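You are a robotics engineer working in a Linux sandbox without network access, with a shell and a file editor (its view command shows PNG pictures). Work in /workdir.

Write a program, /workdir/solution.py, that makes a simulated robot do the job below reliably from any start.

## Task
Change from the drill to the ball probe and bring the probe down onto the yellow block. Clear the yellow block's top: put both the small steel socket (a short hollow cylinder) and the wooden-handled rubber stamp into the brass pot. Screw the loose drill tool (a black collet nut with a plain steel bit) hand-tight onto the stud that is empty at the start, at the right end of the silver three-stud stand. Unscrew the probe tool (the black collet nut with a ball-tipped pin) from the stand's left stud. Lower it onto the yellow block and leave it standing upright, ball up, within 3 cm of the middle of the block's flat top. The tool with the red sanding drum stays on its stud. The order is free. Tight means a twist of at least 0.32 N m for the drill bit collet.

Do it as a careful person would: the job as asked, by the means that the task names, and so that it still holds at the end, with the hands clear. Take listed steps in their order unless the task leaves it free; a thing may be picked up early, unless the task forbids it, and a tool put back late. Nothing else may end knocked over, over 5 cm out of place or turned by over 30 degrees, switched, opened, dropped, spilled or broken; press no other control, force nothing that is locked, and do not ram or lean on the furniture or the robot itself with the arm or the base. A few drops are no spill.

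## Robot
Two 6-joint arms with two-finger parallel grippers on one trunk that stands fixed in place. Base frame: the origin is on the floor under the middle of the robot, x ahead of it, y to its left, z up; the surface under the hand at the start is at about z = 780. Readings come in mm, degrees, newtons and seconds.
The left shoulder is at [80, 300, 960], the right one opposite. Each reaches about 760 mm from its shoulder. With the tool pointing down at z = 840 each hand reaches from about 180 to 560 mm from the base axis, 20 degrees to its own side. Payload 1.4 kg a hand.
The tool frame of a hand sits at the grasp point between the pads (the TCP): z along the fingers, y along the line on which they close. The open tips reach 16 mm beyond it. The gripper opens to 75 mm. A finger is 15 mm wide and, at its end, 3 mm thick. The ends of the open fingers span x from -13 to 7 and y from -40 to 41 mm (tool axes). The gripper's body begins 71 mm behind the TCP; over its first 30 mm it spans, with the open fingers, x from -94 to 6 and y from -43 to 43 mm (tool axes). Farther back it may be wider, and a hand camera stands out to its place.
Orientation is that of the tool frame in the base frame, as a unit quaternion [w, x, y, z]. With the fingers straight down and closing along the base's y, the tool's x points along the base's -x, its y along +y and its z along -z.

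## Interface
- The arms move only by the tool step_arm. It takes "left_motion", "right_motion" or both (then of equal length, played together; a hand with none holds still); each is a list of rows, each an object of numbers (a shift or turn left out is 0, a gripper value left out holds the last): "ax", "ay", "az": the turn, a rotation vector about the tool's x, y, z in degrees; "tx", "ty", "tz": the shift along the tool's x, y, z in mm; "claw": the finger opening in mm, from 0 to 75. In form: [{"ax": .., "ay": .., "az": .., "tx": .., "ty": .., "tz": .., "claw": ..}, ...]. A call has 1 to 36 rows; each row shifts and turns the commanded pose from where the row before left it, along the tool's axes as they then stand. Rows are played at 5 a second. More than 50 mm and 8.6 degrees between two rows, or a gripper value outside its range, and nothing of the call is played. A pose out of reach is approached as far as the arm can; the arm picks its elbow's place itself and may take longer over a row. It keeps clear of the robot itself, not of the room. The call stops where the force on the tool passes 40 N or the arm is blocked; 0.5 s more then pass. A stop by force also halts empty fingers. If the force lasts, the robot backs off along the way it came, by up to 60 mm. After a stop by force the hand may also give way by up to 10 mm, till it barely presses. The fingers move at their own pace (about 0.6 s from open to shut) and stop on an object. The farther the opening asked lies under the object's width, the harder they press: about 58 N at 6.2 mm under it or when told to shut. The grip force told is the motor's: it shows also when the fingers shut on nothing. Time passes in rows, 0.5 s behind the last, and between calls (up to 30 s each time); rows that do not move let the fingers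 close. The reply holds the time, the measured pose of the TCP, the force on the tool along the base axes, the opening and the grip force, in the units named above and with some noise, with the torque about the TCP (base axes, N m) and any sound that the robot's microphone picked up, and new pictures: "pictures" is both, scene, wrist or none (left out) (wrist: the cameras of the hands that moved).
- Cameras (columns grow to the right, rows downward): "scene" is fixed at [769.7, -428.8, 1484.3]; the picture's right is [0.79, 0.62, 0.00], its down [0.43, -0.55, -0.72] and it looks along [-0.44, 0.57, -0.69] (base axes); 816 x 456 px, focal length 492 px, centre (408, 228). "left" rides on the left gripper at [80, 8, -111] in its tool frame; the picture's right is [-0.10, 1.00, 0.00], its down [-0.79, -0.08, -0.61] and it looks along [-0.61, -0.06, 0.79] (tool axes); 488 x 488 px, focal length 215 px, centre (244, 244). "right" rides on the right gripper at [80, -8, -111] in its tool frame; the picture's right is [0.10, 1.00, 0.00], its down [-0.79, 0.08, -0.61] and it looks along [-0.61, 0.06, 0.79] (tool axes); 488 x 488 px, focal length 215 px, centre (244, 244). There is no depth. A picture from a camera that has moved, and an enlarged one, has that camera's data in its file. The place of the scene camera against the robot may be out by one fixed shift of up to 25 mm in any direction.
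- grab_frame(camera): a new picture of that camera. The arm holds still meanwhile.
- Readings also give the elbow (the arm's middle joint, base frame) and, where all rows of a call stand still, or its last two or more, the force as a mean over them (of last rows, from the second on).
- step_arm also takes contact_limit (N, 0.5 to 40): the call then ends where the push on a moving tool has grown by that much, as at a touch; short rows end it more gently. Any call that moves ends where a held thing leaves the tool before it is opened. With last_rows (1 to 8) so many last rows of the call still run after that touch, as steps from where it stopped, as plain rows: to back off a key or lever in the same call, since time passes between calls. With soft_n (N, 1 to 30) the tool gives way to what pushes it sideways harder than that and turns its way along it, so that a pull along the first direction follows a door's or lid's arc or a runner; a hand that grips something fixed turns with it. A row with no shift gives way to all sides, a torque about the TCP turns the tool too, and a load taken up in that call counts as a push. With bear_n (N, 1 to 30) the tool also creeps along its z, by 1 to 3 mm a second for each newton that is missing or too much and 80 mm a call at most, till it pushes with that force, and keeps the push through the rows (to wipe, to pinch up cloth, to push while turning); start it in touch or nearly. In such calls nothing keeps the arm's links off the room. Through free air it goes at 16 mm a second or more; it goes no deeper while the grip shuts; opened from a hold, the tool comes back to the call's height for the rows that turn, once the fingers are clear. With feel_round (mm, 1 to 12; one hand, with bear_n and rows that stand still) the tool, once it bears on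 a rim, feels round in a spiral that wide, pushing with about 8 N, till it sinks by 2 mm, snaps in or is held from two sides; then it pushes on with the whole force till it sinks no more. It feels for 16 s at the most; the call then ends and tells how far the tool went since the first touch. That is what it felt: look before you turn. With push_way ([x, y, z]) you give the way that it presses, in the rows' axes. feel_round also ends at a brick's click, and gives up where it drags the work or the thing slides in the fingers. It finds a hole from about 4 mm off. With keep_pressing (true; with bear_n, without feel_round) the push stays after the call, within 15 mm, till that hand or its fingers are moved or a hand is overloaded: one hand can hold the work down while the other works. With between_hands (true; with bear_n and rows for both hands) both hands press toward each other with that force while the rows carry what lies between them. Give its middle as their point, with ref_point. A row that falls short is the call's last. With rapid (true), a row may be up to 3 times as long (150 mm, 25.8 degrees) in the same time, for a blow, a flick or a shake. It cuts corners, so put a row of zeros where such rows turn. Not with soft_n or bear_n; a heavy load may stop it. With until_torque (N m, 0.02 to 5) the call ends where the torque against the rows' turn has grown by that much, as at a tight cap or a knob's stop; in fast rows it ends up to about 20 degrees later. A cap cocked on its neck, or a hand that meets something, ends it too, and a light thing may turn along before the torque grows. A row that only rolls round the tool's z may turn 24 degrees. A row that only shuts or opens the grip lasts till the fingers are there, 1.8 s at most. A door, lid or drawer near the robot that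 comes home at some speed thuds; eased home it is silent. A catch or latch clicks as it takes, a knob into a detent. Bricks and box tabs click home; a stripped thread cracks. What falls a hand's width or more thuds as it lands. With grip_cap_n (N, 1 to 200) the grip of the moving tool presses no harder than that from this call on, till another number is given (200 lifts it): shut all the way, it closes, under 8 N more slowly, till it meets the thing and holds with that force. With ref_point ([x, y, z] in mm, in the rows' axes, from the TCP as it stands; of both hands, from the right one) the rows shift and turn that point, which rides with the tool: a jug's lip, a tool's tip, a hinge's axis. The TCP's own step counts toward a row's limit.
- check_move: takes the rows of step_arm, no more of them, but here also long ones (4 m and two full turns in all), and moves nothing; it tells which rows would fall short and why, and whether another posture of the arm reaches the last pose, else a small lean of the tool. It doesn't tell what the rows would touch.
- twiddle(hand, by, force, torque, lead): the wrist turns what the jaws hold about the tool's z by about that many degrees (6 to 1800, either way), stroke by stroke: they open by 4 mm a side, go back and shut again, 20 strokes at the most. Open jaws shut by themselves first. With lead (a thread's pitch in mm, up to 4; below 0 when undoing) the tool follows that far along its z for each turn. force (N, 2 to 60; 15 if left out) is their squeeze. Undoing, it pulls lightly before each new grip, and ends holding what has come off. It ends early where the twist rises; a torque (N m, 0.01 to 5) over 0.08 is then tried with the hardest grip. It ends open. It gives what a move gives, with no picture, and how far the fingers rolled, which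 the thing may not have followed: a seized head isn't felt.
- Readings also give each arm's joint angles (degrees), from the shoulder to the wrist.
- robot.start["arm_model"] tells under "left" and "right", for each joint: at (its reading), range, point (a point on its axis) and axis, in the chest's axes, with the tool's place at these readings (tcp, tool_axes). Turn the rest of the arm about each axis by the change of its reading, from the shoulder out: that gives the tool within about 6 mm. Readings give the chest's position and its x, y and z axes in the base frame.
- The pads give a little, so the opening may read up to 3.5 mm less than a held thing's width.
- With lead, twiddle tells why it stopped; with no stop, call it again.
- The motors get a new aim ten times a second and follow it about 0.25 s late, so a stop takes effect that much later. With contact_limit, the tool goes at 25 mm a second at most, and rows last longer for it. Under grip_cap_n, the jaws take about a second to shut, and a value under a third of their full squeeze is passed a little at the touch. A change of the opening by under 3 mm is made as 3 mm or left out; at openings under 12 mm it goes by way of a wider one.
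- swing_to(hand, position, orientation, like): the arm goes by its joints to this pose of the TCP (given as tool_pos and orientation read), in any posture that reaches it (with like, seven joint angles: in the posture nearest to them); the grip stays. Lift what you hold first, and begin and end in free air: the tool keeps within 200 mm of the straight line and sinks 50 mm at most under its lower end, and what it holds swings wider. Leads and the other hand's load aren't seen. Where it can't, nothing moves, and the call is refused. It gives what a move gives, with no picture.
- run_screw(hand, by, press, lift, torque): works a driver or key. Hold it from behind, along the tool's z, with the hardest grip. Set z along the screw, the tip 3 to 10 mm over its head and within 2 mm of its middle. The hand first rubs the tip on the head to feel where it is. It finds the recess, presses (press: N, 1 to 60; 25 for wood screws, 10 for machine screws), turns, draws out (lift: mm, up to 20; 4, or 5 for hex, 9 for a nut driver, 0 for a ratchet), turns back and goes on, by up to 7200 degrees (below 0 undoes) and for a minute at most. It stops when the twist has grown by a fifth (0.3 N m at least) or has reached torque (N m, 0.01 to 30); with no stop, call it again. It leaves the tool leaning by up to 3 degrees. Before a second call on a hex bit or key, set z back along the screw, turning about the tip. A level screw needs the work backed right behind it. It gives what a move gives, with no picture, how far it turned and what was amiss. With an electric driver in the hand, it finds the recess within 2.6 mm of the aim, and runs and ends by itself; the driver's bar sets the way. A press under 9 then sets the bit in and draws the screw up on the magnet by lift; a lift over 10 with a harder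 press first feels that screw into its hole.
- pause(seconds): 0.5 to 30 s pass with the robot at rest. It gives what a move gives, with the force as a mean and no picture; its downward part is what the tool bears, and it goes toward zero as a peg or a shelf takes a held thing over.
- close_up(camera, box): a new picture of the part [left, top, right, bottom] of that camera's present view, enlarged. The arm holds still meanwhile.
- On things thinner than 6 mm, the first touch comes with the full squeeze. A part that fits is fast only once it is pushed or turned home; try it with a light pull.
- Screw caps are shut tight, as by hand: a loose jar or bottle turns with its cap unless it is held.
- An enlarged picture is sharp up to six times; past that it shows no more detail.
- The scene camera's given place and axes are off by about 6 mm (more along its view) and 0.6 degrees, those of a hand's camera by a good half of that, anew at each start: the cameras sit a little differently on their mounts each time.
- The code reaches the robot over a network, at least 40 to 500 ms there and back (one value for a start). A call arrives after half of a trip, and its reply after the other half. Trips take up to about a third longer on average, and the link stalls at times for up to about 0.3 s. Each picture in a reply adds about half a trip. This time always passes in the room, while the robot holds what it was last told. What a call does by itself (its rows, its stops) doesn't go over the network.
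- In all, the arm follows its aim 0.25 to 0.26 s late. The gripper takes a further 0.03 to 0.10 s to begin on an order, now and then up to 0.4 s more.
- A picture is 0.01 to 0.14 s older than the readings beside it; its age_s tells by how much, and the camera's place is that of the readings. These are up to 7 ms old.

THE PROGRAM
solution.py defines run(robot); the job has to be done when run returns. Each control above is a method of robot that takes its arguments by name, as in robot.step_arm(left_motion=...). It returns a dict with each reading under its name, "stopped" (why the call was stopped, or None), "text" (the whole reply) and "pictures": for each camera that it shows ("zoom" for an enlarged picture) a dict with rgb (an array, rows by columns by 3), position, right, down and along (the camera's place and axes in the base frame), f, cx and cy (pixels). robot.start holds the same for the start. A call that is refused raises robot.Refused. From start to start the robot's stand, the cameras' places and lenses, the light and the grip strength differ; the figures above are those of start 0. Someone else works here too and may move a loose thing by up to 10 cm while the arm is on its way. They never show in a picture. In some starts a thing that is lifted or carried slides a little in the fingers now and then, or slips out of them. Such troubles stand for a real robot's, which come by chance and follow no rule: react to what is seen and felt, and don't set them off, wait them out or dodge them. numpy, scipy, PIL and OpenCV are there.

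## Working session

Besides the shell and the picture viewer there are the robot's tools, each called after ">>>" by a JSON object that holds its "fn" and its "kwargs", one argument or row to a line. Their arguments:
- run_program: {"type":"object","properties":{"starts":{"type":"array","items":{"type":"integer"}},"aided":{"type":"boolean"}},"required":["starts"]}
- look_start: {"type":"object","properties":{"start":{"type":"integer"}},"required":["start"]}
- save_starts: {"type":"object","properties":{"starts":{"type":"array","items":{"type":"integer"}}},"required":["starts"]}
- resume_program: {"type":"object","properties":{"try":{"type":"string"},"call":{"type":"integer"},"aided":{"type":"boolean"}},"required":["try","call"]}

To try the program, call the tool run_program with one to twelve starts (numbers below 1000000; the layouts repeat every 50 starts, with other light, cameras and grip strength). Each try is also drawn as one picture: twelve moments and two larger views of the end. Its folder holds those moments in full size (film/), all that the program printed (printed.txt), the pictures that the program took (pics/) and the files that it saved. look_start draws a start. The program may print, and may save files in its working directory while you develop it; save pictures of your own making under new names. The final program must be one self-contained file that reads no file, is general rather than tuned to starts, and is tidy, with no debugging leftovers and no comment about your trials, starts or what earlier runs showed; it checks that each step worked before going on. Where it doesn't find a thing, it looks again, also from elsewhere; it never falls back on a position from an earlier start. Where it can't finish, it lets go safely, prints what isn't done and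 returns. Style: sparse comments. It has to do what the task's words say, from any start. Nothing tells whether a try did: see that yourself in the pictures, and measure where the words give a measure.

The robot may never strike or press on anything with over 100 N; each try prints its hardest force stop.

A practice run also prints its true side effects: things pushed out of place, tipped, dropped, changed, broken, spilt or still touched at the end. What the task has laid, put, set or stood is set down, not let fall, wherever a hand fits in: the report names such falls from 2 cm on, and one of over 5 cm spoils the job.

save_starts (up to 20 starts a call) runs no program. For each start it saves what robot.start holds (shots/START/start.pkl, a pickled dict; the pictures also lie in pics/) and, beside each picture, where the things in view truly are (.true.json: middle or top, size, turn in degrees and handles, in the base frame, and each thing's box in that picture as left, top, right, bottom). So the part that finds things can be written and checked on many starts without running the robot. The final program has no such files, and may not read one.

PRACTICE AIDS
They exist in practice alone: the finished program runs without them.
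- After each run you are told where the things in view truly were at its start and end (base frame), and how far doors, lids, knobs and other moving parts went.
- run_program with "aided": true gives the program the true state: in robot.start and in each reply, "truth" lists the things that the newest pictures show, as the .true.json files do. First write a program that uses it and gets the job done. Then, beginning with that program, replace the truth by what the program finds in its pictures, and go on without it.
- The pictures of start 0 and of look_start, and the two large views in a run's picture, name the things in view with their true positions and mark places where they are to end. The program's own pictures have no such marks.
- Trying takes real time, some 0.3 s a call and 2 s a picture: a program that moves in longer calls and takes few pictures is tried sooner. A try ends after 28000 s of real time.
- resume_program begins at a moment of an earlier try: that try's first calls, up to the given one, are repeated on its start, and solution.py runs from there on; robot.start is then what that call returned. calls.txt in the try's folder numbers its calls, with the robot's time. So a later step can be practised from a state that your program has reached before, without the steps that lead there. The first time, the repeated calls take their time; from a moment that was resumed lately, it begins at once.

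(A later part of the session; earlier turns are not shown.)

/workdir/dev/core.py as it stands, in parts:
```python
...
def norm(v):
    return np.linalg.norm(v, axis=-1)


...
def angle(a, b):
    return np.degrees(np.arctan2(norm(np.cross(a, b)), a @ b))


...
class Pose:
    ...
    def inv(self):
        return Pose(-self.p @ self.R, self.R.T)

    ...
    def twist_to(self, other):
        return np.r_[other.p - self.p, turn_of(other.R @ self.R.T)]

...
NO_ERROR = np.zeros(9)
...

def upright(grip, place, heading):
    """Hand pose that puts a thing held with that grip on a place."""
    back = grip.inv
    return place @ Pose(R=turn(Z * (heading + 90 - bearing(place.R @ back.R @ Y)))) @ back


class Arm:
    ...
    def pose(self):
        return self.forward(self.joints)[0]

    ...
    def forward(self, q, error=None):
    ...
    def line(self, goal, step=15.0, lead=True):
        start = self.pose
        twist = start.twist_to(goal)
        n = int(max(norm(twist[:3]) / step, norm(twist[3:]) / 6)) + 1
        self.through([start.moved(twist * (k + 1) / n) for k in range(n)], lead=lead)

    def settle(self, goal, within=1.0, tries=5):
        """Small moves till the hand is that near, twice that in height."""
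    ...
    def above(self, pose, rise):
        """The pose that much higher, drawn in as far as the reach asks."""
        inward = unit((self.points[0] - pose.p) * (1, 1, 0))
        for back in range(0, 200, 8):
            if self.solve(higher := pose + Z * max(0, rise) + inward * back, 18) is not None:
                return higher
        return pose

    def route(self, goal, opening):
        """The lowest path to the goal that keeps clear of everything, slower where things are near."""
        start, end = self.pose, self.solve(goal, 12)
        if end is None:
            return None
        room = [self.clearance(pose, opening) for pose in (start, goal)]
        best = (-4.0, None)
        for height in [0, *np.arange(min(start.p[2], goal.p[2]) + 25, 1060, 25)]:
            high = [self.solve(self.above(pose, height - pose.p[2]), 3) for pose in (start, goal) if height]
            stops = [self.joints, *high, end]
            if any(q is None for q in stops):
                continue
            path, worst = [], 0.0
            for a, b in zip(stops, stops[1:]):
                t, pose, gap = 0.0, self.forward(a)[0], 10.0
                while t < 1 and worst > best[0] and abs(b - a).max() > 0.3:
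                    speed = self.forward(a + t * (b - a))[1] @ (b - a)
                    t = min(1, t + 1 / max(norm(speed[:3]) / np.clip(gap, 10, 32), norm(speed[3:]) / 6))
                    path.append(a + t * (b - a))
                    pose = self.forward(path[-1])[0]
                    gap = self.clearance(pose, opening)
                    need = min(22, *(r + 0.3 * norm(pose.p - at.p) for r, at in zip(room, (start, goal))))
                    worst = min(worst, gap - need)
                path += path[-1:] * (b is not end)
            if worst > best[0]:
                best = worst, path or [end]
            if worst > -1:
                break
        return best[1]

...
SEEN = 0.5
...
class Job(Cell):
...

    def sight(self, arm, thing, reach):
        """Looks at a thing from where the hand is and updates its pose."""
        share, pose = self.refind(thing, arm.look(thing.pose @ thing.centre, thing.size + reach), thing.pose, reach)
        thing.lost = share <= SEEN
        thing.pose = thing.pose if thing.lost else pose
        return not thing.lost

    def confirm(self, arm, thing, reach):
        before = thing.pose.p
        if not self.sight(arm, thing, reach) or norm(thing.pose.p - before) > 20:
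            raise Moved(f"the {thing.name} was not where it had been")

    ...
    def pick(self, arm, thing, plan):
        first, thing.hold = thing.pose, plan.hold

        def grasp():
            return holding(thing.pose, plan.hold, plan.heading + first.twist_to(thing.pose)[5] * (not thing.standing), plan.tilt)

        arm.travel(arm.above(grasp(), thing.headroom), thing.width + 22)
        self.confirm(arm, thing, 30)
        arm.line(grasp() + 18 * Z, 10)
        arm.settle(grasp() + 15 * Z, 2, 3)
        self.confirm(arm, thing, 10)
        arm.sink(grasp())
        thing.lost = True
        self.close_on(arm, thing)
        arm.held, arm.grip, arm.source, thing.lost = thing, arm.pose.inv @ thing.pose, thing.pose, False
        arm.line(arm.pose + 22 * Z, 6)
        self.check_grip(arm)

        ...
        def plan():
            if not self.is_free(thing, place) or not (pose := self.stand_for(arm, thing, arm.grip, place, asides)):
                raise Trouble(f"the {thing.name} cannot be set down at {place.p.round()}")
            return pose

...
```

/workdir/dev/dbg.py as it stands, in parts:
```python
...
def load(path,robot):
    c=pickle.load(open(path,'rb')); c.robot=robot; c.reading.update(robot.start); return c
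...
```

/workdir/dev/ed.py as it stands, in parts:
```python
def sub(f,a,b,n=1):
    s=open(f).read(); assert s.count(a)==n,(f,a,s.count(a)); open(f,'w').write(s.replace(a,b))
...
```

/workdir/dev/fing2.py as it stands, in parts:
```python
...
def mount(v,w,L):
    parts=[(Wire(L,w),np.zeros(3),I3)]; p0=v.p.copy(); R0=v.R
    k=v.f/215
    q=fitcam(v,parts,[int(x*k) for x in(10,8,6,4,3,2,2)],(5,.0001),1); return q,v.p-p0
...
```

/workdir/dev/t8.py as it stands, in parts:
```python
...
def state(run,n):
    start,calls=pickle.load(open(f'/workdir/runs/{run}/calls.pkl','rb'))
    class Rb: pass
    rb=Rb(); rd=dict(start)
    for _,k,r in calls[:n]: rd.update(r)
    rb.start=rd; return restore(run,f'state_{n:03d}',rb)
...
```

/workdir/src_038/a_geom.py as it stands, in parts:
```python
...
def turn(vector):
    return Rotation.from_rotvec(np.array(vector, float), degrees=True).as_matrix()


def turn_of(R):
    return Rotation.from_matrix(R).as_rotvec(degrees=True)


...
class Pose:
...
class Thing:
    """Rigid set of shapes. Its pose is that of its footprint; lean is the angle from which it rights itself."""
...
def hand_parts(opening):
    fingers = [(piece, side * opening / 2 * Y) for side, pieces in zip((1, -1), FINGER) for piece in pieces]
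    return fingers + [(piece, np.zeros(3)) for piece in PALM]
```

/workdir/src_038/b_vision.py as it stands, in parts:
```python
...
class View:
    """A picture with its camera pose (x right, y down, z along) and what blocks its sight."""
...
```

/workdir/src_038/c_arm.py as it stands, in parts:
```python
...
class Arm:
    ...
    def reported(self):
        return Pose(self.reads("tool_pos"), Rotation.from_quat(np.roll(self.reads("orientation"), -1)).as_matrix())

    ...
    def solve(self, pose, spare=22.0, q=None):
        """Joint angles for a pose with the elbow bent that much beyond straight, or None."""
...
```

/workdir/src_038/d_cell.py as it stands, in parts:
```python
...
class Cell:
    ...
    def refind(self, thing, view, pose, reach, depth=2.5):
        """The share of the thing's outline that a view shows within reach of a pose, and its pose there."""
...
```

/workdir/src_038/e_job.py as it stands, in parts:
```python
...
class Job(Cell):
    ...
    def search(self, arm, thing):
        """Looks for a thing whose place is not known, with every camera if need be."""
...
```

View /workdir/pics/v.jpg

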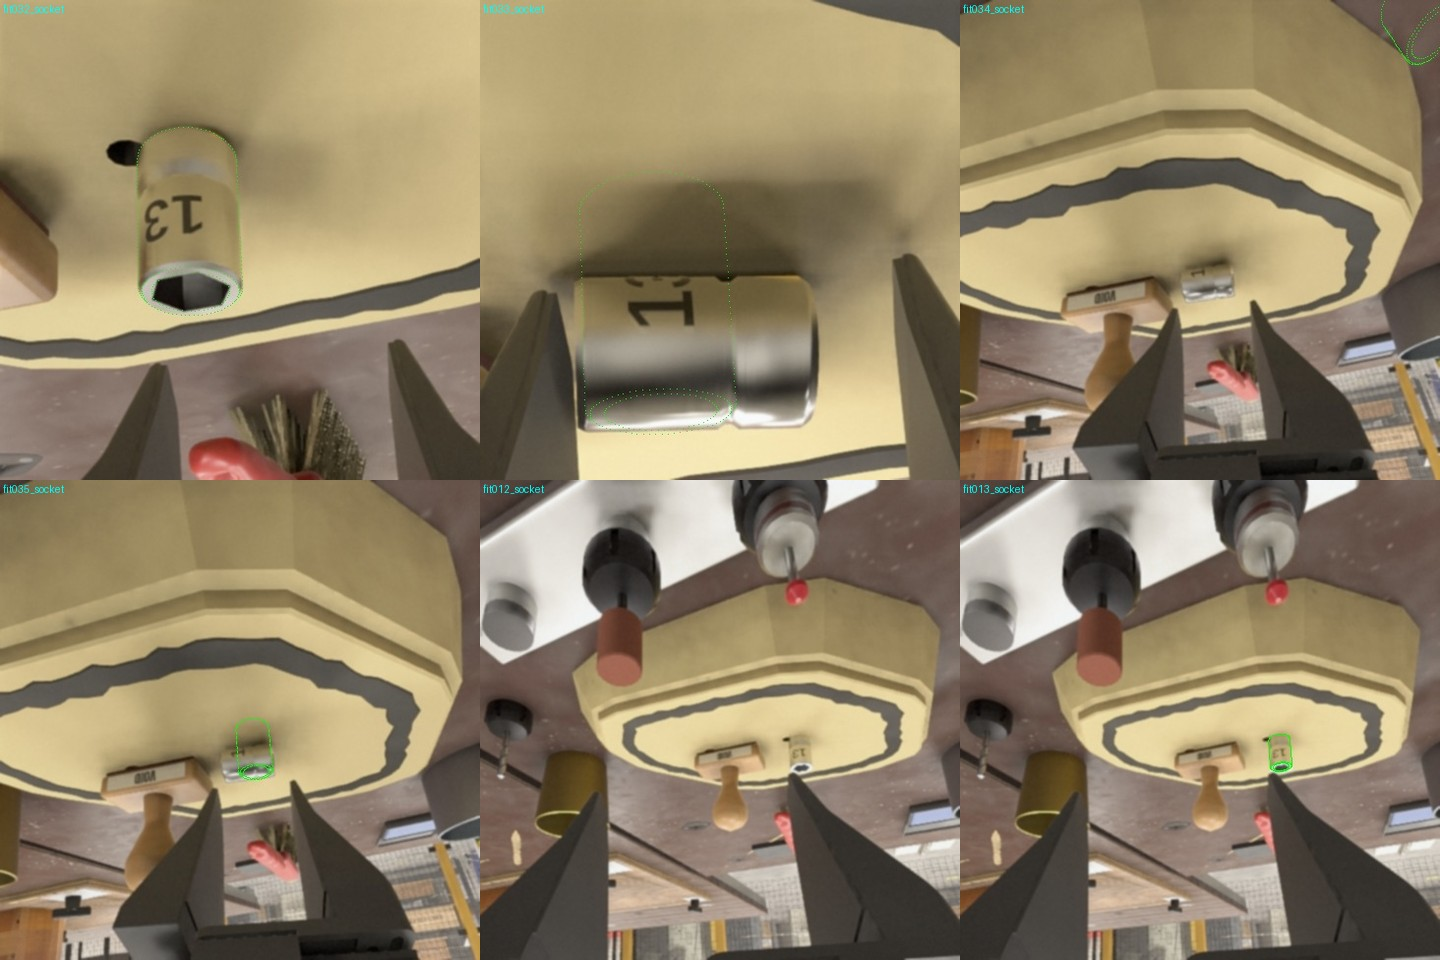

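```bash
cd /workdir/dev; cat t8.py; cat > /tmp/a.py <<'E'
import pickle,numpy as np,sys
sys.path.insert(0,'/workdir/dev')
from core import *
np.set_printoptions(precision=1,suppress=True,linewidth=200)
st,calls=pickle.load(open('/workdir/runs/038_start108/calls.pkl','rb'))
for i in range(133,150):
    n,k,r=calls[i-1]
    if n!='step_arm' or 'left_motion' not in k: continue
    rows=k['left_motion']
    s=np.array([[x.get(a,0) for a in('tx','ty','tz','ax','ay','az')] for x in rows]).sum(0)
    R=Rotation.from_quat(np.roll(r['left_orientation'],-1)).as_matrix()
    print(i,len(rows),'cmd',R@s[:3],R@s[3:],'p',r['left_tool_pos'],'q',r['left_joint angles'],'tilt %.1f'%angle(R[:,2],-Z),r['left_contact_force'])
E
python /tmp/a.py; cat ../runs/038_start108/printed.txt; ls ../runs/038_start108/*.json ../runs/038_start108/pics | head
```

```text
import os,sys; os.chdir('/tmp'); sys.path.insert(0,'/workdir/dev')
from dbg import *
import core
def state(run,n):
    start,calls=pickle.load(open(f'/workdir/runs/{run}/calls.pkl','rb'))
    class Rb: pass
    rb=Rb(); rd=dict(start)
    for _,k,r in calls[:n]: rd.update(r)
    rb.start=rd; return restore(run,f'state_{n:03d}',rb)
if __name__=='__main__':
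  for run,n in (('032_start85',227),('032_start79',204),('032_start70',199),('032_start73',188),('032_start78',205)):
    import glob
    for f in sorted(glob.glob(f'/workdir/runs/{run}/state_*.pkl')):
        d=pickle.load(open(f,'rb'))
        if d['arms'][1][4]=='stamp': break
    n=int(f[-7:-4]); c=state(run,n); a=c.right
    print(run,n,'pot',c.pot.pose.p,'grip',a.grip.p,'tilt %.0f'%angle(a.grip.inv.axis,-Z))
    natural=a.heading_to(c.pot.pose.p); place=c.pot.pose+STAMP_SEAT*Z; P=a.body(c.stamp.width+10); fing=P[:,2]>-55
    for lean in 0,4,8:
        pose=a.upright(place,natural); pose=pose.turned_about(place.p,-lean*pose.R@Y)
        print('   lean',lean,'reach',a.solve(pose,19) is not None,a.solve(pose+75*Z,19) is not None,'fingers-pot %.1f'%c.pot.distance(pose@P[fing]),'body-pot %.1f'%c.pot.distance(pose@P[~fing]))
134 15 cmd [ 327.3 -245.1  -25.7] [  5.2 -23.2 -25.2] p [635.3, 208.6, 876.0] q [10.5, 65.8, 0.0, 28.7, 57.8, 94.1, -4.2] tilt 28.0 [8.1, -1.3, 1.6]
138 3 cmd [-12.3 -10.  -13.3] [0.3 0.  0. ] p [633.7, 196.1, 881.8] q [11.9, 57.3, 0.0, 45.1, 46.0, 95.0, -3.4] tilt 32.0 [-14.4, 3.7, -0.5]
139 3 cmd [-14.2   2.8 -29.2] [0.9 4.6 0.2] p [611.5, 200.8, 848.8] q [12.0, 59.6, 0.0, 46.1, 49.6, 95.2, -3.2] tilt 25.2 [-8.7, 2.2, 0.5]
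140 1 cmd [10.6 -2.6  2.8] [-0.7 -2.1 -0.1] p [621.6, 198.6, 847.5] q [12.0, 61.5, 0.0, 43.2, 49.1, 95.2, -3.2] tilt 26.7 [-8.3, 2.0, -0.1]
141 1 cmd [ 0.9 -0.4  6.5] [-0.4 -1.  -0. ] p [623.7, 197.7, 847.0] q [12.0, 61.2, 0.0, 44.1, 47.8, 95.1, -3.1] tilt 27.4 [-4.1, 0.5, -1.1]
143 3 cmd [  3.5 -10.  -13.4] [ 0.7  1.1 -0. ] p [628.6, 189.6, 846.9] q [12.9, 63.9, 0.0, 39.0, 50.0, 96.0, -2.6] tilt 27.7 [5.2, -0.4, 3.6]
144 1 cmd [-1.3  0.3 -8.3] [0.1 0.3 0. ] p [629.1, 188.9, 846.4] q [12.9, 63.7, 0.0, 39.7, 49.4, 96.0, -2.5] tilt 27.9 [-6.9, 2.2, 4.3]
145 1 cmd [-0.1  0.  -5. ] [-0. -0. -0.] p [629.9, 188.7, 846.2] q [12.9, 63.6, 0.0, 39.8, 49.0, 96.0, -2.5] tilt 28.1 [-2.6, 0.8, 5.2]
146 1 cmd [-0.1  0.  -5. ] [-0. -0. -0.] p [630.6, 188.2, 845.0] q [13.0, 63.1, 0.0, 41.1, 47.8, 96.0, -2.5] tilt 28.5 [-8.6, 2.9, 6.6]
147 1 cmd [-0.1  0.  -5. ] [-0. -0. -0.] p [632.0, 187.5, 845.3] q [13.0, 62.8, 0.0, 42.0, 46.7, 96.1, -2.5] tilt 29.1 [0.9, 0.7, 7.4]
148 2 cmd [0. 0. 0.] [0. 0. 0.] p [634.6, 186.5, 845.0] q [13.1, 63.1, 0.0, 41.5, 46.3, 96.1, -2.5] tilt 29.7 [-3.1, 0.7, 6.4]
149 2 cmd [0. 0. 0.] [0. 0. 0.] p [635.3, 185.9, 844.7] q [13.1, 63.2, 0.0, 41.5, 46.1, 96.0, -2.5] tilt 29.7 [-3.3, 0.6, 5.8]
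../runs/038_start108/pics:
000_left.json
000_left.png
000_right.json
000_right.png
000_scene.json
000_scene.png
001_zoom.json
001_zoom.png
004_zoom.jsonls: cannot access '../runs/038_start108/*.json': No such file or directory
```

```bash
cd /workdir; cat > /tmp/b.py <<'E'
import glob,re,collections,numpy as np
S=collections.defaultdict(list)
for f in sorted(glob.glob('runs/03[0-8]_start*/log.txt')+glob.glob('runs/02[6-9]_start*/log.txt')):
    L=open(f).read().split('\n')
    for i,l in enumerate(L):
        if l.startswith('X> pick '):
            name=l[8:].split()[0]; d=[]; ok=None
            for m in L[i+1:]:
                if m.startswith('X!'): ok=m; break
                if '[0.0]' in m and 'step_arm' in m: ok='closed w='+re.search(r'w=([\d.]+)',m)[1]; break
                if m.startswith('   detect'): d.append((float(re.search(r'share ([\d.]+)',m)[1]),'lying' in m))
            if len(d)>=2: S[name,d[0][1]].append((d[1][0],d[0][0],f.split('/')[1],ok))
for k,v in S.items():
    v.sort(); print(k,len(v),np.percentile([x[0] for x in v],[5,25,50]))
    for x in v[:7]: print('   ',x)
E
python /tmp/b.py
```

```text
('drill', False) 72 [0.86 0.9  0.92]
    (0.85, 0.8, '038_start102', 'closed w=40.9')
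    (0.86, 0.79, '033_start82', 'closed w=41.2')
    (0.86, 0.84, '032_start101', 'closed w=41.3')
    (0.86, 0.86, '026_start32', 'closed w=41.1')
    (0.86, 0.87, '032_start74', 'closed w=41.2')
    (0.87, 0.8, '029_start67', 'closed w=41.1')
    (0.87, 0.85, '029_start69', 'closed w=41.0')
('stamp', False) 131 [0.875 0.9   0.91 ]
    (0.86, 0.82, '033_start111', 'closed w=29.7')
    (0.86, 0.93, '032_start75', 'closed w=29.9')
    (0.87, 0.79, '033_start111', 'closed w=29.7')
    (0.87, 0.83, '032_start74', 'closed w=29.6')
    (0.87, 0.84, '032_start73', 'closed w=29.8')
    (0.87, 0.87, '026_start30', 'closed w=29.6')
    (0.87, 0.9, '032_start70', 'closed w=29.9')
('socket', False) 141 [0.8  0.87 0.9 ]
    (0.0, 0.81, '032_start75', 'X! pick: the socket was not where it had been')
    (0.31, 0.87, '033_start79', 'X! pick: the socket was not where it had been')
    (0.52, 0.85, '038_start108', 'closed w=27.5')
    (0.76, 0.77, '027_start28', 'closed w=17.3')
    (0.76, 0.8, '032_start106', 'closed w=17.8')
    (0.78, 0.79, '032_start101', 'closed w=17.6')
    (0.79, 0.82, '026_start35', 'closed w=18.2')
('socket', True) 11 [0.67  0.795 0.93 ]
    (0.66, 0.65, '026_start34', 'closed w=0.0')
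    (0.68, 0.67, '026_start34', 'closed w=0.0')
    (0.69, 0.65, '026_start34', 'closed w=0.0')
    (0.9, 0.79, '035_start89', 'closed w=27.5')
    (0.92, 0.89, '038_start126', 'closed w=27.3')
    (0.93, 0.91, '038_start108', 'X! pick: the left arm does not reach [652. 170. 867.]')
    (0.94, 0.89, '038_start108', 'closed w=18.4')
('probe', False) 17 [0.82 0.86 0.88]
    (0.78, 0.85, '033_start111', 'closed w=40.9')
    (0.83, 0.89, '033_start111', 'closed w=40.9')
    (0.84, 0.91, '033_start87', 'closed w=40.9')
    (0.86, 0.84, '033_start111', 'closed w=41.1')
    (0.86, 0.87, '032_start79', 'closed w=41.1')
    (0.87, 0.88, '032_start79', 'closed w=41.1')
    (0.87, 0.9, '026_start34', 'closed w=25.0')
('stamp', True) 5 [0.846 0.91  0.95 ]
    (0.83, 0.88, '031_start76', 'closed w=30.7')
    (0.91, 0.88, '031_start76', 'closed w=36.3')
    (0.95, 0.89, '031_start76', 'X! pick: the left arm does not reach [502. -98. 844.]')
    (0.97, 0.94, '031_start76', 'closed w=29.6')
    (0.98, 0.91, '031_start76', 'closed w=35.5')
```

```bash
cd /workdir/dev; cat ed.py build.sh; cat > /tmp/e.py <<'E'
import sys; sys.path.insert(0,'/workdir/dev')
from ed import *
sub(A,'''def upright(grip, place, heading):''','''def rows_for(twist, bend, step):
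    """How many rows a move takes at a step length; the elbow's bend counts too, since a fast elbow makes the hand dip."""
    return max(norm(twist[:3]) / step, norm(twist[3:]) / 6, 4 * abs(bend) / step)


def upright(grip, place, heading):''')
sub(A,'''        start = self.pose
        twist = start.twist_to(goal)
        n = int(max(norm(twist[:3]) / step, norm(twist[3:]) / 6)) + 1
''','''        start, J = self.forward(self.joints)
        twist = start.twist_to(goal)
        n = int(min(rows_for(twist, (np.linalg.pinv(J) @ twist)[2], step), 30)) + 1
''')
sub(A,'''t = min(1, t + 1 / max(norm(speed[:3]) / np.clip(gap, 10, 32), norm(speed[3:]) / 6))''','''t = min(1, t + 1 / rows_for(speed, (b - a)[2], np.clip(gap, 10, 32)))''')
sub(J,'''    def sight(self, arm, thing, reach):''','''    def sight(self, arm, thing, reach, least=SEEN):''')
sub(J,'''thing.lost = share <= SEEN
''','''thing.lost = share <= least
''')
sub(J,'''    def confirm(self, arm, thing, reach):
        before = thing.pose.p
        if not self.sight(arm, thing, reach) or''','''    def confirm(self, arm, thing, reach, least=SEEN):
        before = thing.pose.p
        if not self.sight(arm, thing, reach, least) or''')
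sub(J,'''plan.heading + first.twist_to(thing.pose)[5] * (not thing.standing), plan.tilt)''','''plan.heading + first.twist_to(thing.pose)[5] * bool(plan.hold.ways), plan.tilt)''')
sub(J,'''        self.confirm(arm, thing, 30)
        arm.line(grasp() + 18 * Z, 10)
        arm.settle(grasp() + 15 * Z, 2, 3)
        self.confirm(arm, thing, 10)
''','''        self.confirm(arm, thing, 30)
        arm.settle(arm.above(grasp(), thing.headroom), 6, 1)
        arm.line(grasp() + 18 * Z, 10)
        arm.settle(grasp() + 15 * Z, 2, 3)
        self.confirm(arm, thing, 10, SEEN + 0.15)
''')
E
python /tmp/e.py; sh build.sh; awk 'length>130' core.py; sed -n 50,180p ../runs/038_start108/log.txt | grep -c step_arm; sed -n 212,400p ../runs/038_start108/log.txt | grep -v "^   detect.*share 0.[0-4]" | cut -c1-200 | head -150
```

```text
def sub(f,a,b,n=1):
    s=open(f).read(); assert s.count(a)==n,(f,a,s.count(a)); open(f,'w').write(s.replace(a,b))
def between(f,a,b,new):
    s=open(f).read(); i=s.index(a); j=s.index(b,i); open(f,'w').write(s[:i]+new+s[j:])
G,V,A,C,J=('/workdir/src/'+n for n in('a_geom.py','b_vision.py','c_arm.py','d_cell.py','e_job.py'))
#!/bin/bash
cat /workdir/src/[a-z]_*.py > /workdir/dev/core.py
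101
X> put_in_pot socket
X> search brass pot
X> search socket
#151 close_up {'camera': 'left', 'box': [66, 0, 405, 339]}
   detect[37] socket lying [656.6 175.9 831.4] [  4.4   5.6 -79.8] share 0.62 1.0s
#152 close_up {'camera': 'left', 'box': [200, 157, 281, 238]}
#153 t=254.8 pause r n=0  {'seconds': 0.7} p=[282.3, -357.9, 979.2] F=[2.2, 0.0, 0.4] M=[0.05, -0.01, 0.04] w=59.8 g=0.1
#154 close_up {'camera': 'left', 'box': [200, 157, 281, 238]}
   detect[38] socket lying [648.2 176.4 839.5] [  4.9   5.2 -92.4] share 0.90 0.2s
#155 close_up {'camera': 'left', 'box': [205, 148, 287, 229]}
#156 t=259.0 step_arm l n=14   p=[278.4, 361.0, 980.2] F=[3.1, -0.6, 1.4] M=[0.06, -0.03, 0.05] w=35.4 g=0.2
#157 close_up {'camera': 'scene', 'box': [470, 216, 606, 292]}
#158 close_up {'camera': 'scene', 'box': [329, 154, 724, 375]}
   detect[42] socket [643.9 180.8 832.2] [ 4.7  1.4 -0. ] share 0.70 0.3s
#159 close_up {'camera': 'scene', 'box': [461, 210, 597, 286]}
   detect[45] socket [643.4 172.3 839.4] [4.4 1.1 0. ] share 0.66 0.2s
#160 close_up {'camera': 'scene', 'box': [492, 309, 628, 385]}
#161 t=267.7 step_arm r n=17   p=[486.6, 56.6, 994.2] F=[-9.7, -7.9, -4.8] M=[-0.02, -0.1, 0.03] w=59.8 g=0.1
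#162 close_up {'camera': 'right', 'box': [190, 142, 271, 223]}
#163 close_up {'camera': 'right', 'box': [198, 143, 280, 225]}
#164 close_up {'camera': 'right', 'box': [105, 31, 374, 299]}
   detect[52] socket lying [645.4 186.3 832.3] [ 1.1  1.4 80.1] share 0.81 1.1s
#165 close_up {'camera': 'right', 'box': [201, 143, 282, 224]}
   detect[53] socket lying [637.8 179.4 837.8] [-1.   4.5 75.9] share 0.85 0.2s
#166 close_up {'camera': 'right', 'box': [205, 140, 286, 222]}
#167 close_up {'camera': 'right', 'box': [156, 134, 237, 216]}
#168 close_up {'camera': 'right', 'box': [199, 136, 280, 217]}
#169 t=276.8 step_arm r n=6   p=[453.7, 150.6, 930.6] F=[2.2, 3.5, 0.8] M=[-0.13, 0.08, 0.08] w=59.8 g=0.1
#170 close_up {'camera': 'right', 'box': [189, 146, 271, 227]}
   detect[57] socket lying [647.5 184.8 838.4] [  9.9   9.7 -67.8] share 0.81 0.2s
#171 close_up {'camera': 'right', 'box': [199, 145, 280, 226]}
   detect[58] socket lying [646.2 182.8 838.6] [ 4.6 -1.  83.7] share 0.79 0.2s
#172 close_up {'camera': 'right', 'box': [195, 147, 276, 228]}
X> pass_over socket
X> carry socket
X> pick socket
#173 t=289.5 step_arm r n=21   p=[280.9, -357.4, 975.4] F=[2.5, 0.6, 1.2] M=[-0.09, -0.02, -0.1] w=59.8 g=0.1
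#174 t=293.1 step_arm l n=15 [46.0]  p=[640.9, 194.6, 876.4] F=[-8.2, 3.9, 1.0] M=[-0.05, 0.05, -0.04] w=46.2 g=0.0
#175 close_up {'camera': 'left', 'box': [175, 114, 298, 237]}
   detect[60] socket lying [646.3 176.5 838.1] [  4.4   5.9 -92.4] share 0.87 0.4s
X! pick: the socket was not where it had been
X! carry: the socket was not where it had been
X! pass_over: the socket was not where it had been
X! put_in_pot: the socket was not where it had been
X> back_off
#176 t=295.2 step_arm l n=5   p=[643.8, 193.1, 912.2] F=[8.3, -1.9, 1.3] M=[-0.03, 0.01, -0.06] w=46.2 g=0.0
X> put_in_pot socket
X> search brass pot
X> search socket
X> pass_over socket
X> carry socket
X> pick socket
#177 t=304.9 step_arm l n=10 [46.0]  p=[628.2, 192.1, 886.5] F=[3.3, 0.3, 0.4] M=[0.03, 0.06, 0.07] w=46.2 g=0.0
#178 close_up {'camera': 'left', 'box': [177, 109, 300, 231]}
   detect[61] socket lying [642.9 178.1 840.2] [  3.3   4.3 -95.1] share 0.95 0.3s
#179 t=306.5 step_arm l n=3   p=[624.3, 192.4, 862.2] F=[-6.8, 0.7, 0.4] M=[0.04, 0.02, 0.06] w=46.2 g=0.0
#180 close_up {'camera': 'left', 'box': [206, 160, 287, 242]}
   detect[62] socket lying [642.2 179.6 839.9] [  4.3   4.8 -92.6] share 0.99 0.2s
#181 t=308.0 step_arm l n=3   p=[622.5, 193.8, 845.9] F=[9.6, -0.1, -0.9] M=[-0.03, 0.1, -0.1] w=46.2 g=0.1
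#182 t=309.4 step_arm l n=2 [0.0]  p=[622.7, 193.4, 846.2] F=[5.1, -0.1, 0.0] M=[-0.05, 0.03, -0.05] w=11.9 g=59.2
#183 t=310.6 step_arm l n=2 [42.0]  p=[622.8, 193.4, 846.3] F=[4.1, 0.2, -0.6] M=[-0.04, 0.03, 0.0] w=42.2 g=0.1
X! pick: the fingers missed the socket
X! carry: the fingers missed the socket
X! pass_over: the fingers missed the socket
X! put_in_pot: the fingers missed the socket
X> back_off
#184 t=312.5 step_arm l n=7   p=[622.9, 193.3, 897.8] F=[-2.8, 0.8, -1.5] M=[0.01, -0.06, -0.05] w=42.2 g=0.1
X> let_go
X> put_in_pot socket
X> search brass pot
X> search socket
#185 close_up {'camera': 'left', 'box': [53, 0, 421, 368]}
#186 close_up {'camera': 'left', 'box': [152, 156, 233, 237]}
#187 close_up {'camera': 'left', 'box': [202, 124, 284, 205]}
#188 t=319.6 step_arm l n=14   p=[278.3, 360.2, 979.1] F=[4.3, 0.6, 2.4] M=[-0.06, -0.01, -0.01] w=42.2 g=0.0
#189 close_up {'camera': 'scene', 'box': [327, 153, 722, 374]}
#190 close_up {'camera': 'scene', 'box': [496, 307, 632, 383]}
#191 close_up {'camera': 'scene', 'box': [490, 310, 626, 386]}
#192 t=329.2 step_arm r n=17   p=[472.3, 61.6, 997.0] F=[-9.8, -8.9, -5.5] M=[0.01, 0.0, 0.12] w=59.8 g=0.0
#193 close_up {'camera': 'right', 'box': [98, 33, 362, 297]}
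   detect[78] socket lying [658.5 180.2 831.5] [  4.9   3.4 -39.6] share 0.81 1.5s
#194 close_up {'camera': 'right', 'box': [182, 144, 263, 225]}
   detect[79] socket lying [650.  173.1 837.3] [  4.    0.7 -45.1] share 0.86 0.3s
#195 close_up {'camera': 'right', 'box': [179, 139, 260, 220]}
#196 close_up {'camera': 'right', 'box': [186, 137, 267, 218]}
#197 t=338.4 step_arm r n=6   p=[417.8, 150.8, 971.7] F=[5.9, 8.2, 2.5] M=[-0.05, 0.1, 0.11] w=59.8 g=0.1
#198 close_up {'camera': 'right', 'box': [188, 137, 269, 219]}
#199 t=339.8 pause r n=0  {'seconds': 0.7} p=[417.3, 150.3, 969.4] F=[1.1, 2.1, 1.8] M=[0.03, 0.03, 0.07] w=59.8 g=0.0
#200 close_up {'camera': 'right', 'box': [188, 137, 269, 219]}
   detect[82] socket lying [652.2 170.8 839.5] [  4.9   2.7 -42. ] share 0.95 0.3s
X> pass_over socket
X> carry socket
X> pick socket
#201 t=350.9 step_arm r n=21   p=[281.1, -356.7, 979.2] F=[2.1, 0.2, 2.1] M=[-0.04, -0.04, -0.05] w=59.8 g=0.3
#202 t=354.7 step_arm l n=16 [46.0]  p=[658.1, 192.4, 877.4] F=[5.7, 0.9, 1.8] M=[0.04, 0.14, 0.1] w=45.9 g=0.2
#203 close_up {'camera': 'left', 'box': [169, 94, 301, 227]}
#204 t=356.2 pause r n=0  {'seconds': 0.7} p=[280.9, -356.7, 979.0] F=[2.5, -0.4, 1.8] M=[-0.06, -0.07, -0.04] w=59.8 g=0.2
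#205 close_up {'camera': 'left', 'box': [169, 94, 301, 227]}
   detect[83] socket lying [655.4 165.4 839.3] [  4.6   2.8 -44.9] share 0.91 0.4s
#206 t=358.0 step_arm l n=3   p=[642.2, 182.1, 858.8] F=[14.2, 1.0, -0.9] M=[0.03, 0.08, 0.1] w=45.9 g=0.1
#207 close_up {'camera': 'left', 'box': [201, 158, 283, 239]}
   detect[84] socket lying [654.3 154.1 838.1] [  2.9   2.2 -68.2] share 0.93 0.3s
X! pick: the left arm does not reach [652. 170. 867.]
X! carry: the left arm does not reach [652. 170. 867.]
X! pass_over: the left arm does not reach [652. 170. 867.]
X! put_in_pot: the left arm does not reach [652. 170. 867.]
X> back_off
#208 t=360.3 step_arm l n=7   p=[645.2, 181.2, 910.8] F=[8.0, 0.9, 1.3] M=[0.05, -0.06, 0.02] w=45.9 g=0.2
X> let_go
X> put_in_pot socket
X> search brass pot
X> search socket
X> pass_over socket
X> carry socket
X> pick socket
#209 t=368.9 step_arm l n=4 [46.0]  p=[636.8, 168.8, 880.2] F=[13.6, -1.4, -0.1] M=[-0.06, 0.05, -0.08] w=45.9 g=0.0
#210 close_up {'camera': 'left', 'box': [179, 107, 307, 235]}
   detect[85] socket lying [654.3 166.3 839.4] [  3.9   3.3 -44.7] share 0.91 0.4s
#211 t=371.1 step_arm l n=5   p=[633.2, 180.7, 860.7] F=[-0.1, 0.5, -1.2] M=[-0.04, 0.0, -0.05] w=45.9 g=0.1
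#212 close_up {'camera': 'left', 'box': [202, 158, 283, 240]}
   detect[86] socket lying [653.9 167.2 838.7] [  3.9   3.3 -43. ] share 0.99 0.2s
#213 t=372.6 step_arm l n=3   p=[635.9, 179.3, 855.2] F=[0.9, 0.4, 2.7] M=[0.03, 0.04, -0.1] w=45.9 g=0.1
#214 t=373.4 step_arm l n=1   p=[639.7, 178.5, 854.9] F=[1.2, 0.0, 2.3] M=[0.01, 0.07, -0.03] w=45.9 g=0.1
#215 t=374.2 step_arm l n=1   p=[641.6, 178.5, 854.1] F=[-3.2, 0.2, 4.8] M=[-0.02, 0.1, -0.02] w=45.9 g=0.0
#216 t=374.9 step_arm l n=1   p=[644.8, 177.3, 853.9] F=[0.5, 0.0, 3.5] M=[-0.01, 0.02, 0.01] w=45.9 g=0.1
#217 t=375.7 step_arm l n=1   p=[648.1, 176.4, 853.0] F=[0.2, -0.4, 4.7] M=[-0.02, 0.02, 0.01] w=45.9 g=0.1
X~ expect 18.1 of 14.0 sink pick
X! pick: the left hand is held back
X! carry: the left hand is held back
X! pass_over: the left hand is held back
X! put_in_pot: the left hand is held back
X> back_off
#218 t=377.7 step_arm l n=7   p=[639.6, 177.5, 886.3] F=[-2.9, 0.9, -2.7] M=[-0.09, -0.07, -0.02] w=45.9 g=0.2
X> let_go
X> put_in_pot socket
X> search brass pot
X> search socket
X> pass_over socket
X> carry socket
X> pick socket
#219 t=385.4 step_arm l n=5 [46.0]  p=[639.0, 182.9, 888.8] F=[-15.5, 1.5, -1.3] M=[0.07, -0.1, 0.04] w=45.9 g=0.1
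#220 close_up {'camera': 'left', 'box': [173, 98, 300, 225]}
#221 t=386.7 pause r n=0  {'seconds': 0.7} p=[279.9, -356.7, 978.5] F=[2.0, 0.2, 0.0] M=[-0.06, -0.04, -0.02] w=59.8 g=0.1
#222 close_up {'camera': 'left', 'box': [173, 98, 300, 225]}
   detect[87] socket lying [654.7 169.2 839.5] [  4.    3.8 -44.6] share 0.89 0.3s
#223 t=388.4 step_arm l n=3   p=[637.4, 184.2, 866.9] F=[-0.4, -0.5, 1.0] M=[0.06, 0.08, 0.05] w=45.9 g=0.0
#224 t=389.2 step_arm l n=1   p=[636.7, 184.8, 856.0] F=[-1.6, -0.5, 0.4] M=[0.04, 0.13, 0.09] w=45.9 g=0.1
#225 t=389.9 step_arm l n=1   p=[639.8, 183.8, 857.7] F=[6.8, -0.7, 0.2] M=[-0.01, 0.06, 0.05] w=45.9 g=0.1
#226 t=390.7 step_arm l n=1   p=[638.5, 184.8, 857.0] F=[-0.9, 0.6, -1.8] M=[-0.01, -0.05, 0.02] w=45.9 g=0.2
#227 close_up {'camera': 'left', 'box': [203, 165, 285, 246]}
```

```bash
cd /workdir; ls shots | head -60 | tr '\n' ' '; python - <<'E'
import json
for t in json.load(open('/workdir/shots/3/pics/000_scene.true.json')):
    print({k:t[k] for k in t if k!='box'})
E
cd dev; cat > /tmp/c.py <<'E'
from t8 import *
run='038_start108'
start,calls=pickle.load(open(f'/workdir/runs/{run}/calls.pkl','rb'))
import glob; print(sorted(glob.glob(f'/workdir/runs/{run}/state_*'))[:6])
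c=state(run,132); a=c.left
print('top',c.top.p,turn_of(c.top.R),'err',a.error,'mount',a.mount.p)
for n,(name,k,r) in enumerate(calls[:230],1):
    c.reading.update(r)
    if n in(135,137,142,175,178,180):
        pic=r['pictures']['zoom']; pose=a.pose
        print(n,'pose',pose.p,'raw',a.reported.p,'lens',a.reported.inv@np.array(pic['position']),'age',pic.get('age_s'), 'f',pic['f'])
        if n<140:
            v=View(pic,pose@a.mount,a.grey,[Thing("hand", hand_parts(a.opening), pose=pose)])
            for d in 2.5,10:
                sh,p=c.refind(c.socket,v,c.socket.pose,30,d); print('   ',d,sh,p.p)
E
python /tmp/c.py 2>&1 || PYTHONPATH=$PYTHONPATH:/workdir/dev python /tmp/c.py
```

```text
0 1 10 11 12 13 14 15 16 17 18 19 2 20 21 22 23 24 25 26 27 28 29 3 30 31 32 33 34 35 36 37 38 39 4 5 6 7 8 9 Traceback (most recent call last):
  File "/tmp/c.py", line 1, in <module>
    from t8 import *
ModuleNotFoundError: No module named 't8'
['/workdir/runs/038_start108/state_024.pkl', '/workdir/runs/038_start108/state_132.pkl', '/workdir/runs/038_start108/state_150.pkl', '/workdir/runs/038_start108/state_172.pkl', '/workdir/runs/038_start108/state_176.pkl', '/workdir/runs/038_start108/state_184.pkl']
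top [649.6 161.6 830.3] [4.6 1.2 0. ] err [ 0.4 -0.6 -0.8 -3.1  0.1  2.7 -3.2 -1.3 -1.3] mount [  80.8    6.2 -113.8]
135 pose [646.5 198.  889.9] raw [635.3 208.6 876. ] lens [  82.6    6.8 -107. ] age 0.046 f 838.9
    2.5 0.31693989071038253 [672.9 180.  837. ]
    10 0.3875598086124402 [673.9 202.  832.5]
137 pose [646.7 197.5 880.4] raw [635.3 208.2 866.7] lens [  81.1    7.5 -109.2] age 0.043 f 838.9
    2.5 0.84688995215311 [639.4 188.3 825. ]
    10 0.8564593301435407 [639.6 188.2 824.9]
142 pose [635.7 186.6 860.6] raw [623.7 197.7 847. ] lens [  81.     7.5 -109.4] age 0.03 f 1278.7
175 pose [651.5 183.2 891.9] raw [640.9 194.6 876.4] lens [  81.1    7.1 -109.7] age 0.044 f 852.5
178 pose [638.1 183.2 901.4] raw [628.2 192.1 886.5] lens [  81.4    7.7 -109.3] age 0.046 f 852.5
180 pose [634.7 183.8 876.7] raw [624.3 192.4 862.2] lens [  81.     7.1 -109.8] age 0.049 f 1278.7Traceback (most recent call last):
  File "<stdin>", line 3, in <module>
TypeError: string indices must be integers, not 'str'
```

```bash
cd /workdir/dev; cat cmdtrack.py | head -40; cat > t11.py <<'E'
from t8 import *
run='038_start108'
start,calls=pickle.load(open(f'/workdir/runs/{run}/calls.pkl','rb'))
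c=state(run,132); a=c.left
for n,(name,k,r) in enumerate(calls[:230],1):
    before=a.reported; qb=a.joints
    c.reading.update(r)
    if n in(134,138,139,174,176,177,179,202,206) :
        P=before; a.error=NO_ERROR; q=qb
        print(n,'from',P.p,qb)
        for row in k['left_motion']:
            P=P@Pose([row[x] for x in('tx','ty','tz')],turn([row[x] for x in('ax','ay','az')]))
            q2=a.solve(P,0,q); q=q if q2 is None else q2
            if n!=134 or True: print('     ',P.p,q2)
        print('   got',a.reported.p,a.joints,r['left_elbow'],r['time_s'])
    if name=='pause' and n>130: print('  pause',n,a.reported.p,a.joints,r['left_contact_force'])
E
python t11.py | awk '/from/{print;next} {print}' | cut -c1-150 | head -70
```

```text
import sys,pickle,numpy as np,core
from core import *
np.set_printoptions(precision=2,suppress=True,linewidth=220,sign=' ')
start,calls=pickle.load(open(sys.argv[1]+'/calls.pkl','rb'))
class R: pass
r=R(); r.start=start
c=Job(r)
side=sys.argv[2]; lo,hi=int(sys.argv[3]),int(sys.argv[4])
arm=c.left if side=='left' else c.right
cmd=arm.pose
for n,(name,k,rep) in enumerate(calls,1):
    c.reading.update(rep)
    if side+'_motion' not in k: continue
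    for row in k[side+'_motion']:
        cmd=cmd@Pose([row.get(a,0) for a in('tx','ty','tz')],turn([row.get(a,0) for a in('ax','ay','az')]))
    q=arm.joints; qc=arm.solve(cmd,-10,q)
    T,J=arm.forward(q)
    tau=J.T@np.r_[arm.reads('contact_force')*1e-3*180/np.pi,arm.reads('moment')]
    if lo<=n<=hi: print(n,len(k[side+'_motion']),'q',q,'e',qc-q if qc is not None else None,'tau',tau,'dp',cmd.p-T.p,rep['stopped'] or '')
134 from [271.4 359.  978.9] [-15.1  -7.4 111.   70.4  89.9  -2.8]
      [285.8 360.7 979.5] [-14.6  -4.9 108.6  69.7  90.   -3. ]
      [317.4 361.7 982.9] [-12.7   0.3 102.8  68.7  90.5  -3.1]
      [349.3 359.9 984.3] [-10.8   5.5  97.   67.7  90.8  -3.2]
      [381.  356.  983.9] [-8.9 10.6 91.2 66.6 91.2 -3.3]
      [412.4 350.  981.6] [-7.  15.7 85.4 65.6 91.5 -3.4]
      [443.  342.  977.4] [-5.1 20.9 79.6 64.6 91.8 -3.5]
      [472.8 331.9 971.4] [-3.2 26.1 73.8 63.6 92.1 -3.6]
      [501.4 319.8 963.7] [-1.3 31.2 68.  62.5 92.4 -3.7]
      [528.6 305.9 954.3] [ 0.6 36.5 62.1 61.5 92.7 -3.8]
      [554.1 290.1 943.3] [ 2.5 41.7 56.2 60.5 93.  -3.9]
      [577.7 272.6 930.8] [ 4.4 47.  50.2 59.5 93.3 -4. ]
      [599.1 253.6 916.9] [ 6.3 52.4 44.1 58.5 93.7 -4.1]
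      [618.2 233.2 901.6] [ 8.3 57.9 37.8 57.6 94.  -4.2]
      [634.6 211.5 885. ] [10.3 63.6 31.2 56.8 94.3 -4.3]
      [637.8 206.6 881.2] [10.7 64.9 29.7 56.6 94.4 -4.3]
   got [635.3 208.6 876. ] [10.5 65.8 28.7 57.8 94.1 -4.2] [316.1, 252.1, 1068.2] 236.1
  pause 136 [635.3 208.2 866.7] [10.5 66.8 28.8 57.3 94.1 -4.2] [13.6, -1.8, 0.4]
138 from [635.3 208.2 866.7] [10.5 66.8 28.8 57.3 94.1 -4.2]
      [630.8 204.8 862.6] [11.  64.1 35.  54.  94.4 -3.7]
      [626.3 201.6 858.5] [11.5 62.  39.9 51.2 94.7 -3.4]
      [622.  198.3 854.4] [11.9 60.4 43.9 48.8 95.  -3. ]
   got [633.7 196.1 881.8] [11.9 57.3 45.1 46.  95.  -3.4] [296.8, 249.8, 1103.1] 239.4
139 from [633.7 196.1 881.8] [11.9 57.3 45.1 46.  95.  -3.4]
      [629.9 196.9 871.6] [11.9 58.2 45.1 46.6 95.1 -3.3]
      [626.  197.6 861.5] [11.9 59.3 44.9 47.3 95.1 -3.2]
      [622.2 198.3 851.3] [11.9 60.4 44.7 48.  95.1 -3.1]
   got [611.5 200.8 848.8] [12.  59.6 46.1 49.6 95.2 -3.2] [302.0, 248.9, 1093.0] 240.6
  pause 153 [615.7 190.4 877.2] [13.1 59.6 40.1 53.9 96.  -2.4] [0.3, 0.0, -2.1]
174 from [276.8 360.6 979.5] [-15.3  -6.1 109.7  70.5  89.9  -2.2]
      [290.2 361.9 977.9] [-14.4  -3.5 107.6  69.7  90.4  -2.3]
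      [322.3 362.6 977. ] [-12.2   1.3 103.1  67.3  91.2  -2.8]
      [354.4 360.8 974.8] [-10.1   6.   98.6  64.9  92.1  -3.3]
      [386.1 356.7 971.2] [-8.  10.6 94.1 62.6 92.9 -3.7]
      [417.2 350.4 966.3] [-5.8 15.2 89.7 60.2 93.8 -4.1]
      [447.6 341.8 960.3] [-3.7 19.8 85.3 57.9 94.6 -4.6]
      [477.  331.1 953.1] [-1.6 24.4 81.  55.6 95.4 -5. ]
      [505.2 318.3 944.7] [ 0.5 28.9 76.6 53.4 96.2 -5.4]
      [532.1 303.5 935.3] [ 2.6 33.4 72.3 51.1 97.  -5.8]
      [557.4 286.9 924.9] [ 4.6 38.  67.9 48.8 97.9 -6.2]
      [581.  268.5 913.5] [ 6.7 42.5 63.5 46.5 98.7 -6.6]
      [602.8 248.5 901.2] [ 8.8 47.  59.2 44.3 99.5 -7.1]
      [622.4 227.  888. ] [ 10.9  51.6  54.7  42.  100.3  -7.5]
      [639.9 204.2 874. ] [ 13.1  56.2  50.3  39.7 101.1  -7.9]
      [645.5 195.7 868.9] [ 13.8  57.9  48.7  38.9 101.4  -8. ]
   got [640.9 194.6 876.4] [ 13.8  55.7  51.1  38.3 100.7  -7.4] [290.9, 243.0, 1109.0] 293.1
176 from [640.9 194.6 876.4] [ 13.8  55.7  51.1  38.3 100.7  -7.4]
      [640.7 194.7 885.8] [ 13.8  55.6  49.2  40.5 100.7  -7.4]
      [640.9 194.7 895.4] [ 13.8  55.7  46.8  42.8 100.7  -7.4]
      [641.1 194.6 905.1] [ 13.8  55.9  44.1  45.2 100.7  -7.4]
      [641.4 194.6 914.7] [ 13.8  56.4  41.   47.8 100.7  -7.4]
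      [641.6 194.6 924.3] [ 13.8  57.2  37.3  50.7 100.7  -7.4]
   got [643.8 193.1 912.2] [ 13.9  58.6  37.2  49.9 100.8  -7.4] [298.0, 241.0, 1097.2] 295.2
177 from [643.8 193.1 912.2] [ 13.9  58.6  37.2  49.9 100.8  -7.4]
      [640.  195.2 906.7] [ 12.7  58.1  38.7  50.1  95.7 -12. ]
      [637.9 195.3 904.5] [ 11.6  57.7  39.4  50.4  90.6 -16.7]
      [635.7 195.  903.1] [ 10.6  57.4  40.2  50.7  85.4 -21.4]
      [633.5 194.5 902.4] [  9.5  57.   41.   51.   80.2 -26.1]
      [631.3 193.8 902.5] [  8.4  56.6  41.7  51.3  74.9 -30.9]
      [629.1 192.8 903.6] [  7.3  56.2  42.5  51.6  69.7 -35.7]
      [628.3 192.4 904.3] [  6.9  56.1  42.8  51.7  67.6 -37.6]
      [628.3 192.4 904.3] [  6.9  56.1  42.8  51.7  67.6 -37.6]
      [629.7 192.2 894.8] [  6.9  55.8  45.5  48.8  67.6 -37.6]
      [628.9 192.3 879.8] [  6.9  55.5  49.7  45.1  67.6 -37.6]
   got [628.2 192.1 886.5] [  7.1  54.9  49.1  46.   68.3 -37.6] [294.0, 271.0, 1111.9] 304.9
179 from [628.2 192.1 886.5] [  7.1  54.9  49.1  46.   68.3 -37.6]
      [626.3 192.6 877.8] [  6.7  54.9  51.1  44.6  67.  -38.4]
      [625.4 193.  870.7] [  6.4  55.   52.7  43.1  65.6 -39.1]
      [623.5 193.5 857.6] [  6.   55.8  54.1  41.7  64.1 -39.9]
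   got [624.3 192.4 862.2] [  6.   55.5  53.8  42.   63.8 -39.9] [295.9, 275.2, 1110.1] 306.5
```

```bash
cd /workdir/dev; cat > /tmp/e.py <<'E'
import sys; sys.path.insert(0,'/workdir/dev')
from ed import *
sub(A,'''                    t = min(1, t + 1 / rows_for(speed, (b - a)[2], np.clip(gap, 10, 32)))''','''                    step = np.clip(min(gap, 5 + (1 - t) * norm(speed[:3]) / 3), 10, 32)
                    t = min(1, t + 1 / rows_for(speed, (b - a)[2], step))''')
sub(A,'''keeps clear of everything, slower where things are near."""''','''keeps clear of everything, slower near things and toward each stop."""''')
E
python /tmp/e.py; sh build.sh; awk 'length>130' core.py; cat ../solution.py
```

```text
import sys; sys.path.insert(0,'/workdir/dev')
from dbg import *
import core
run=wrap_run(core.run)
```

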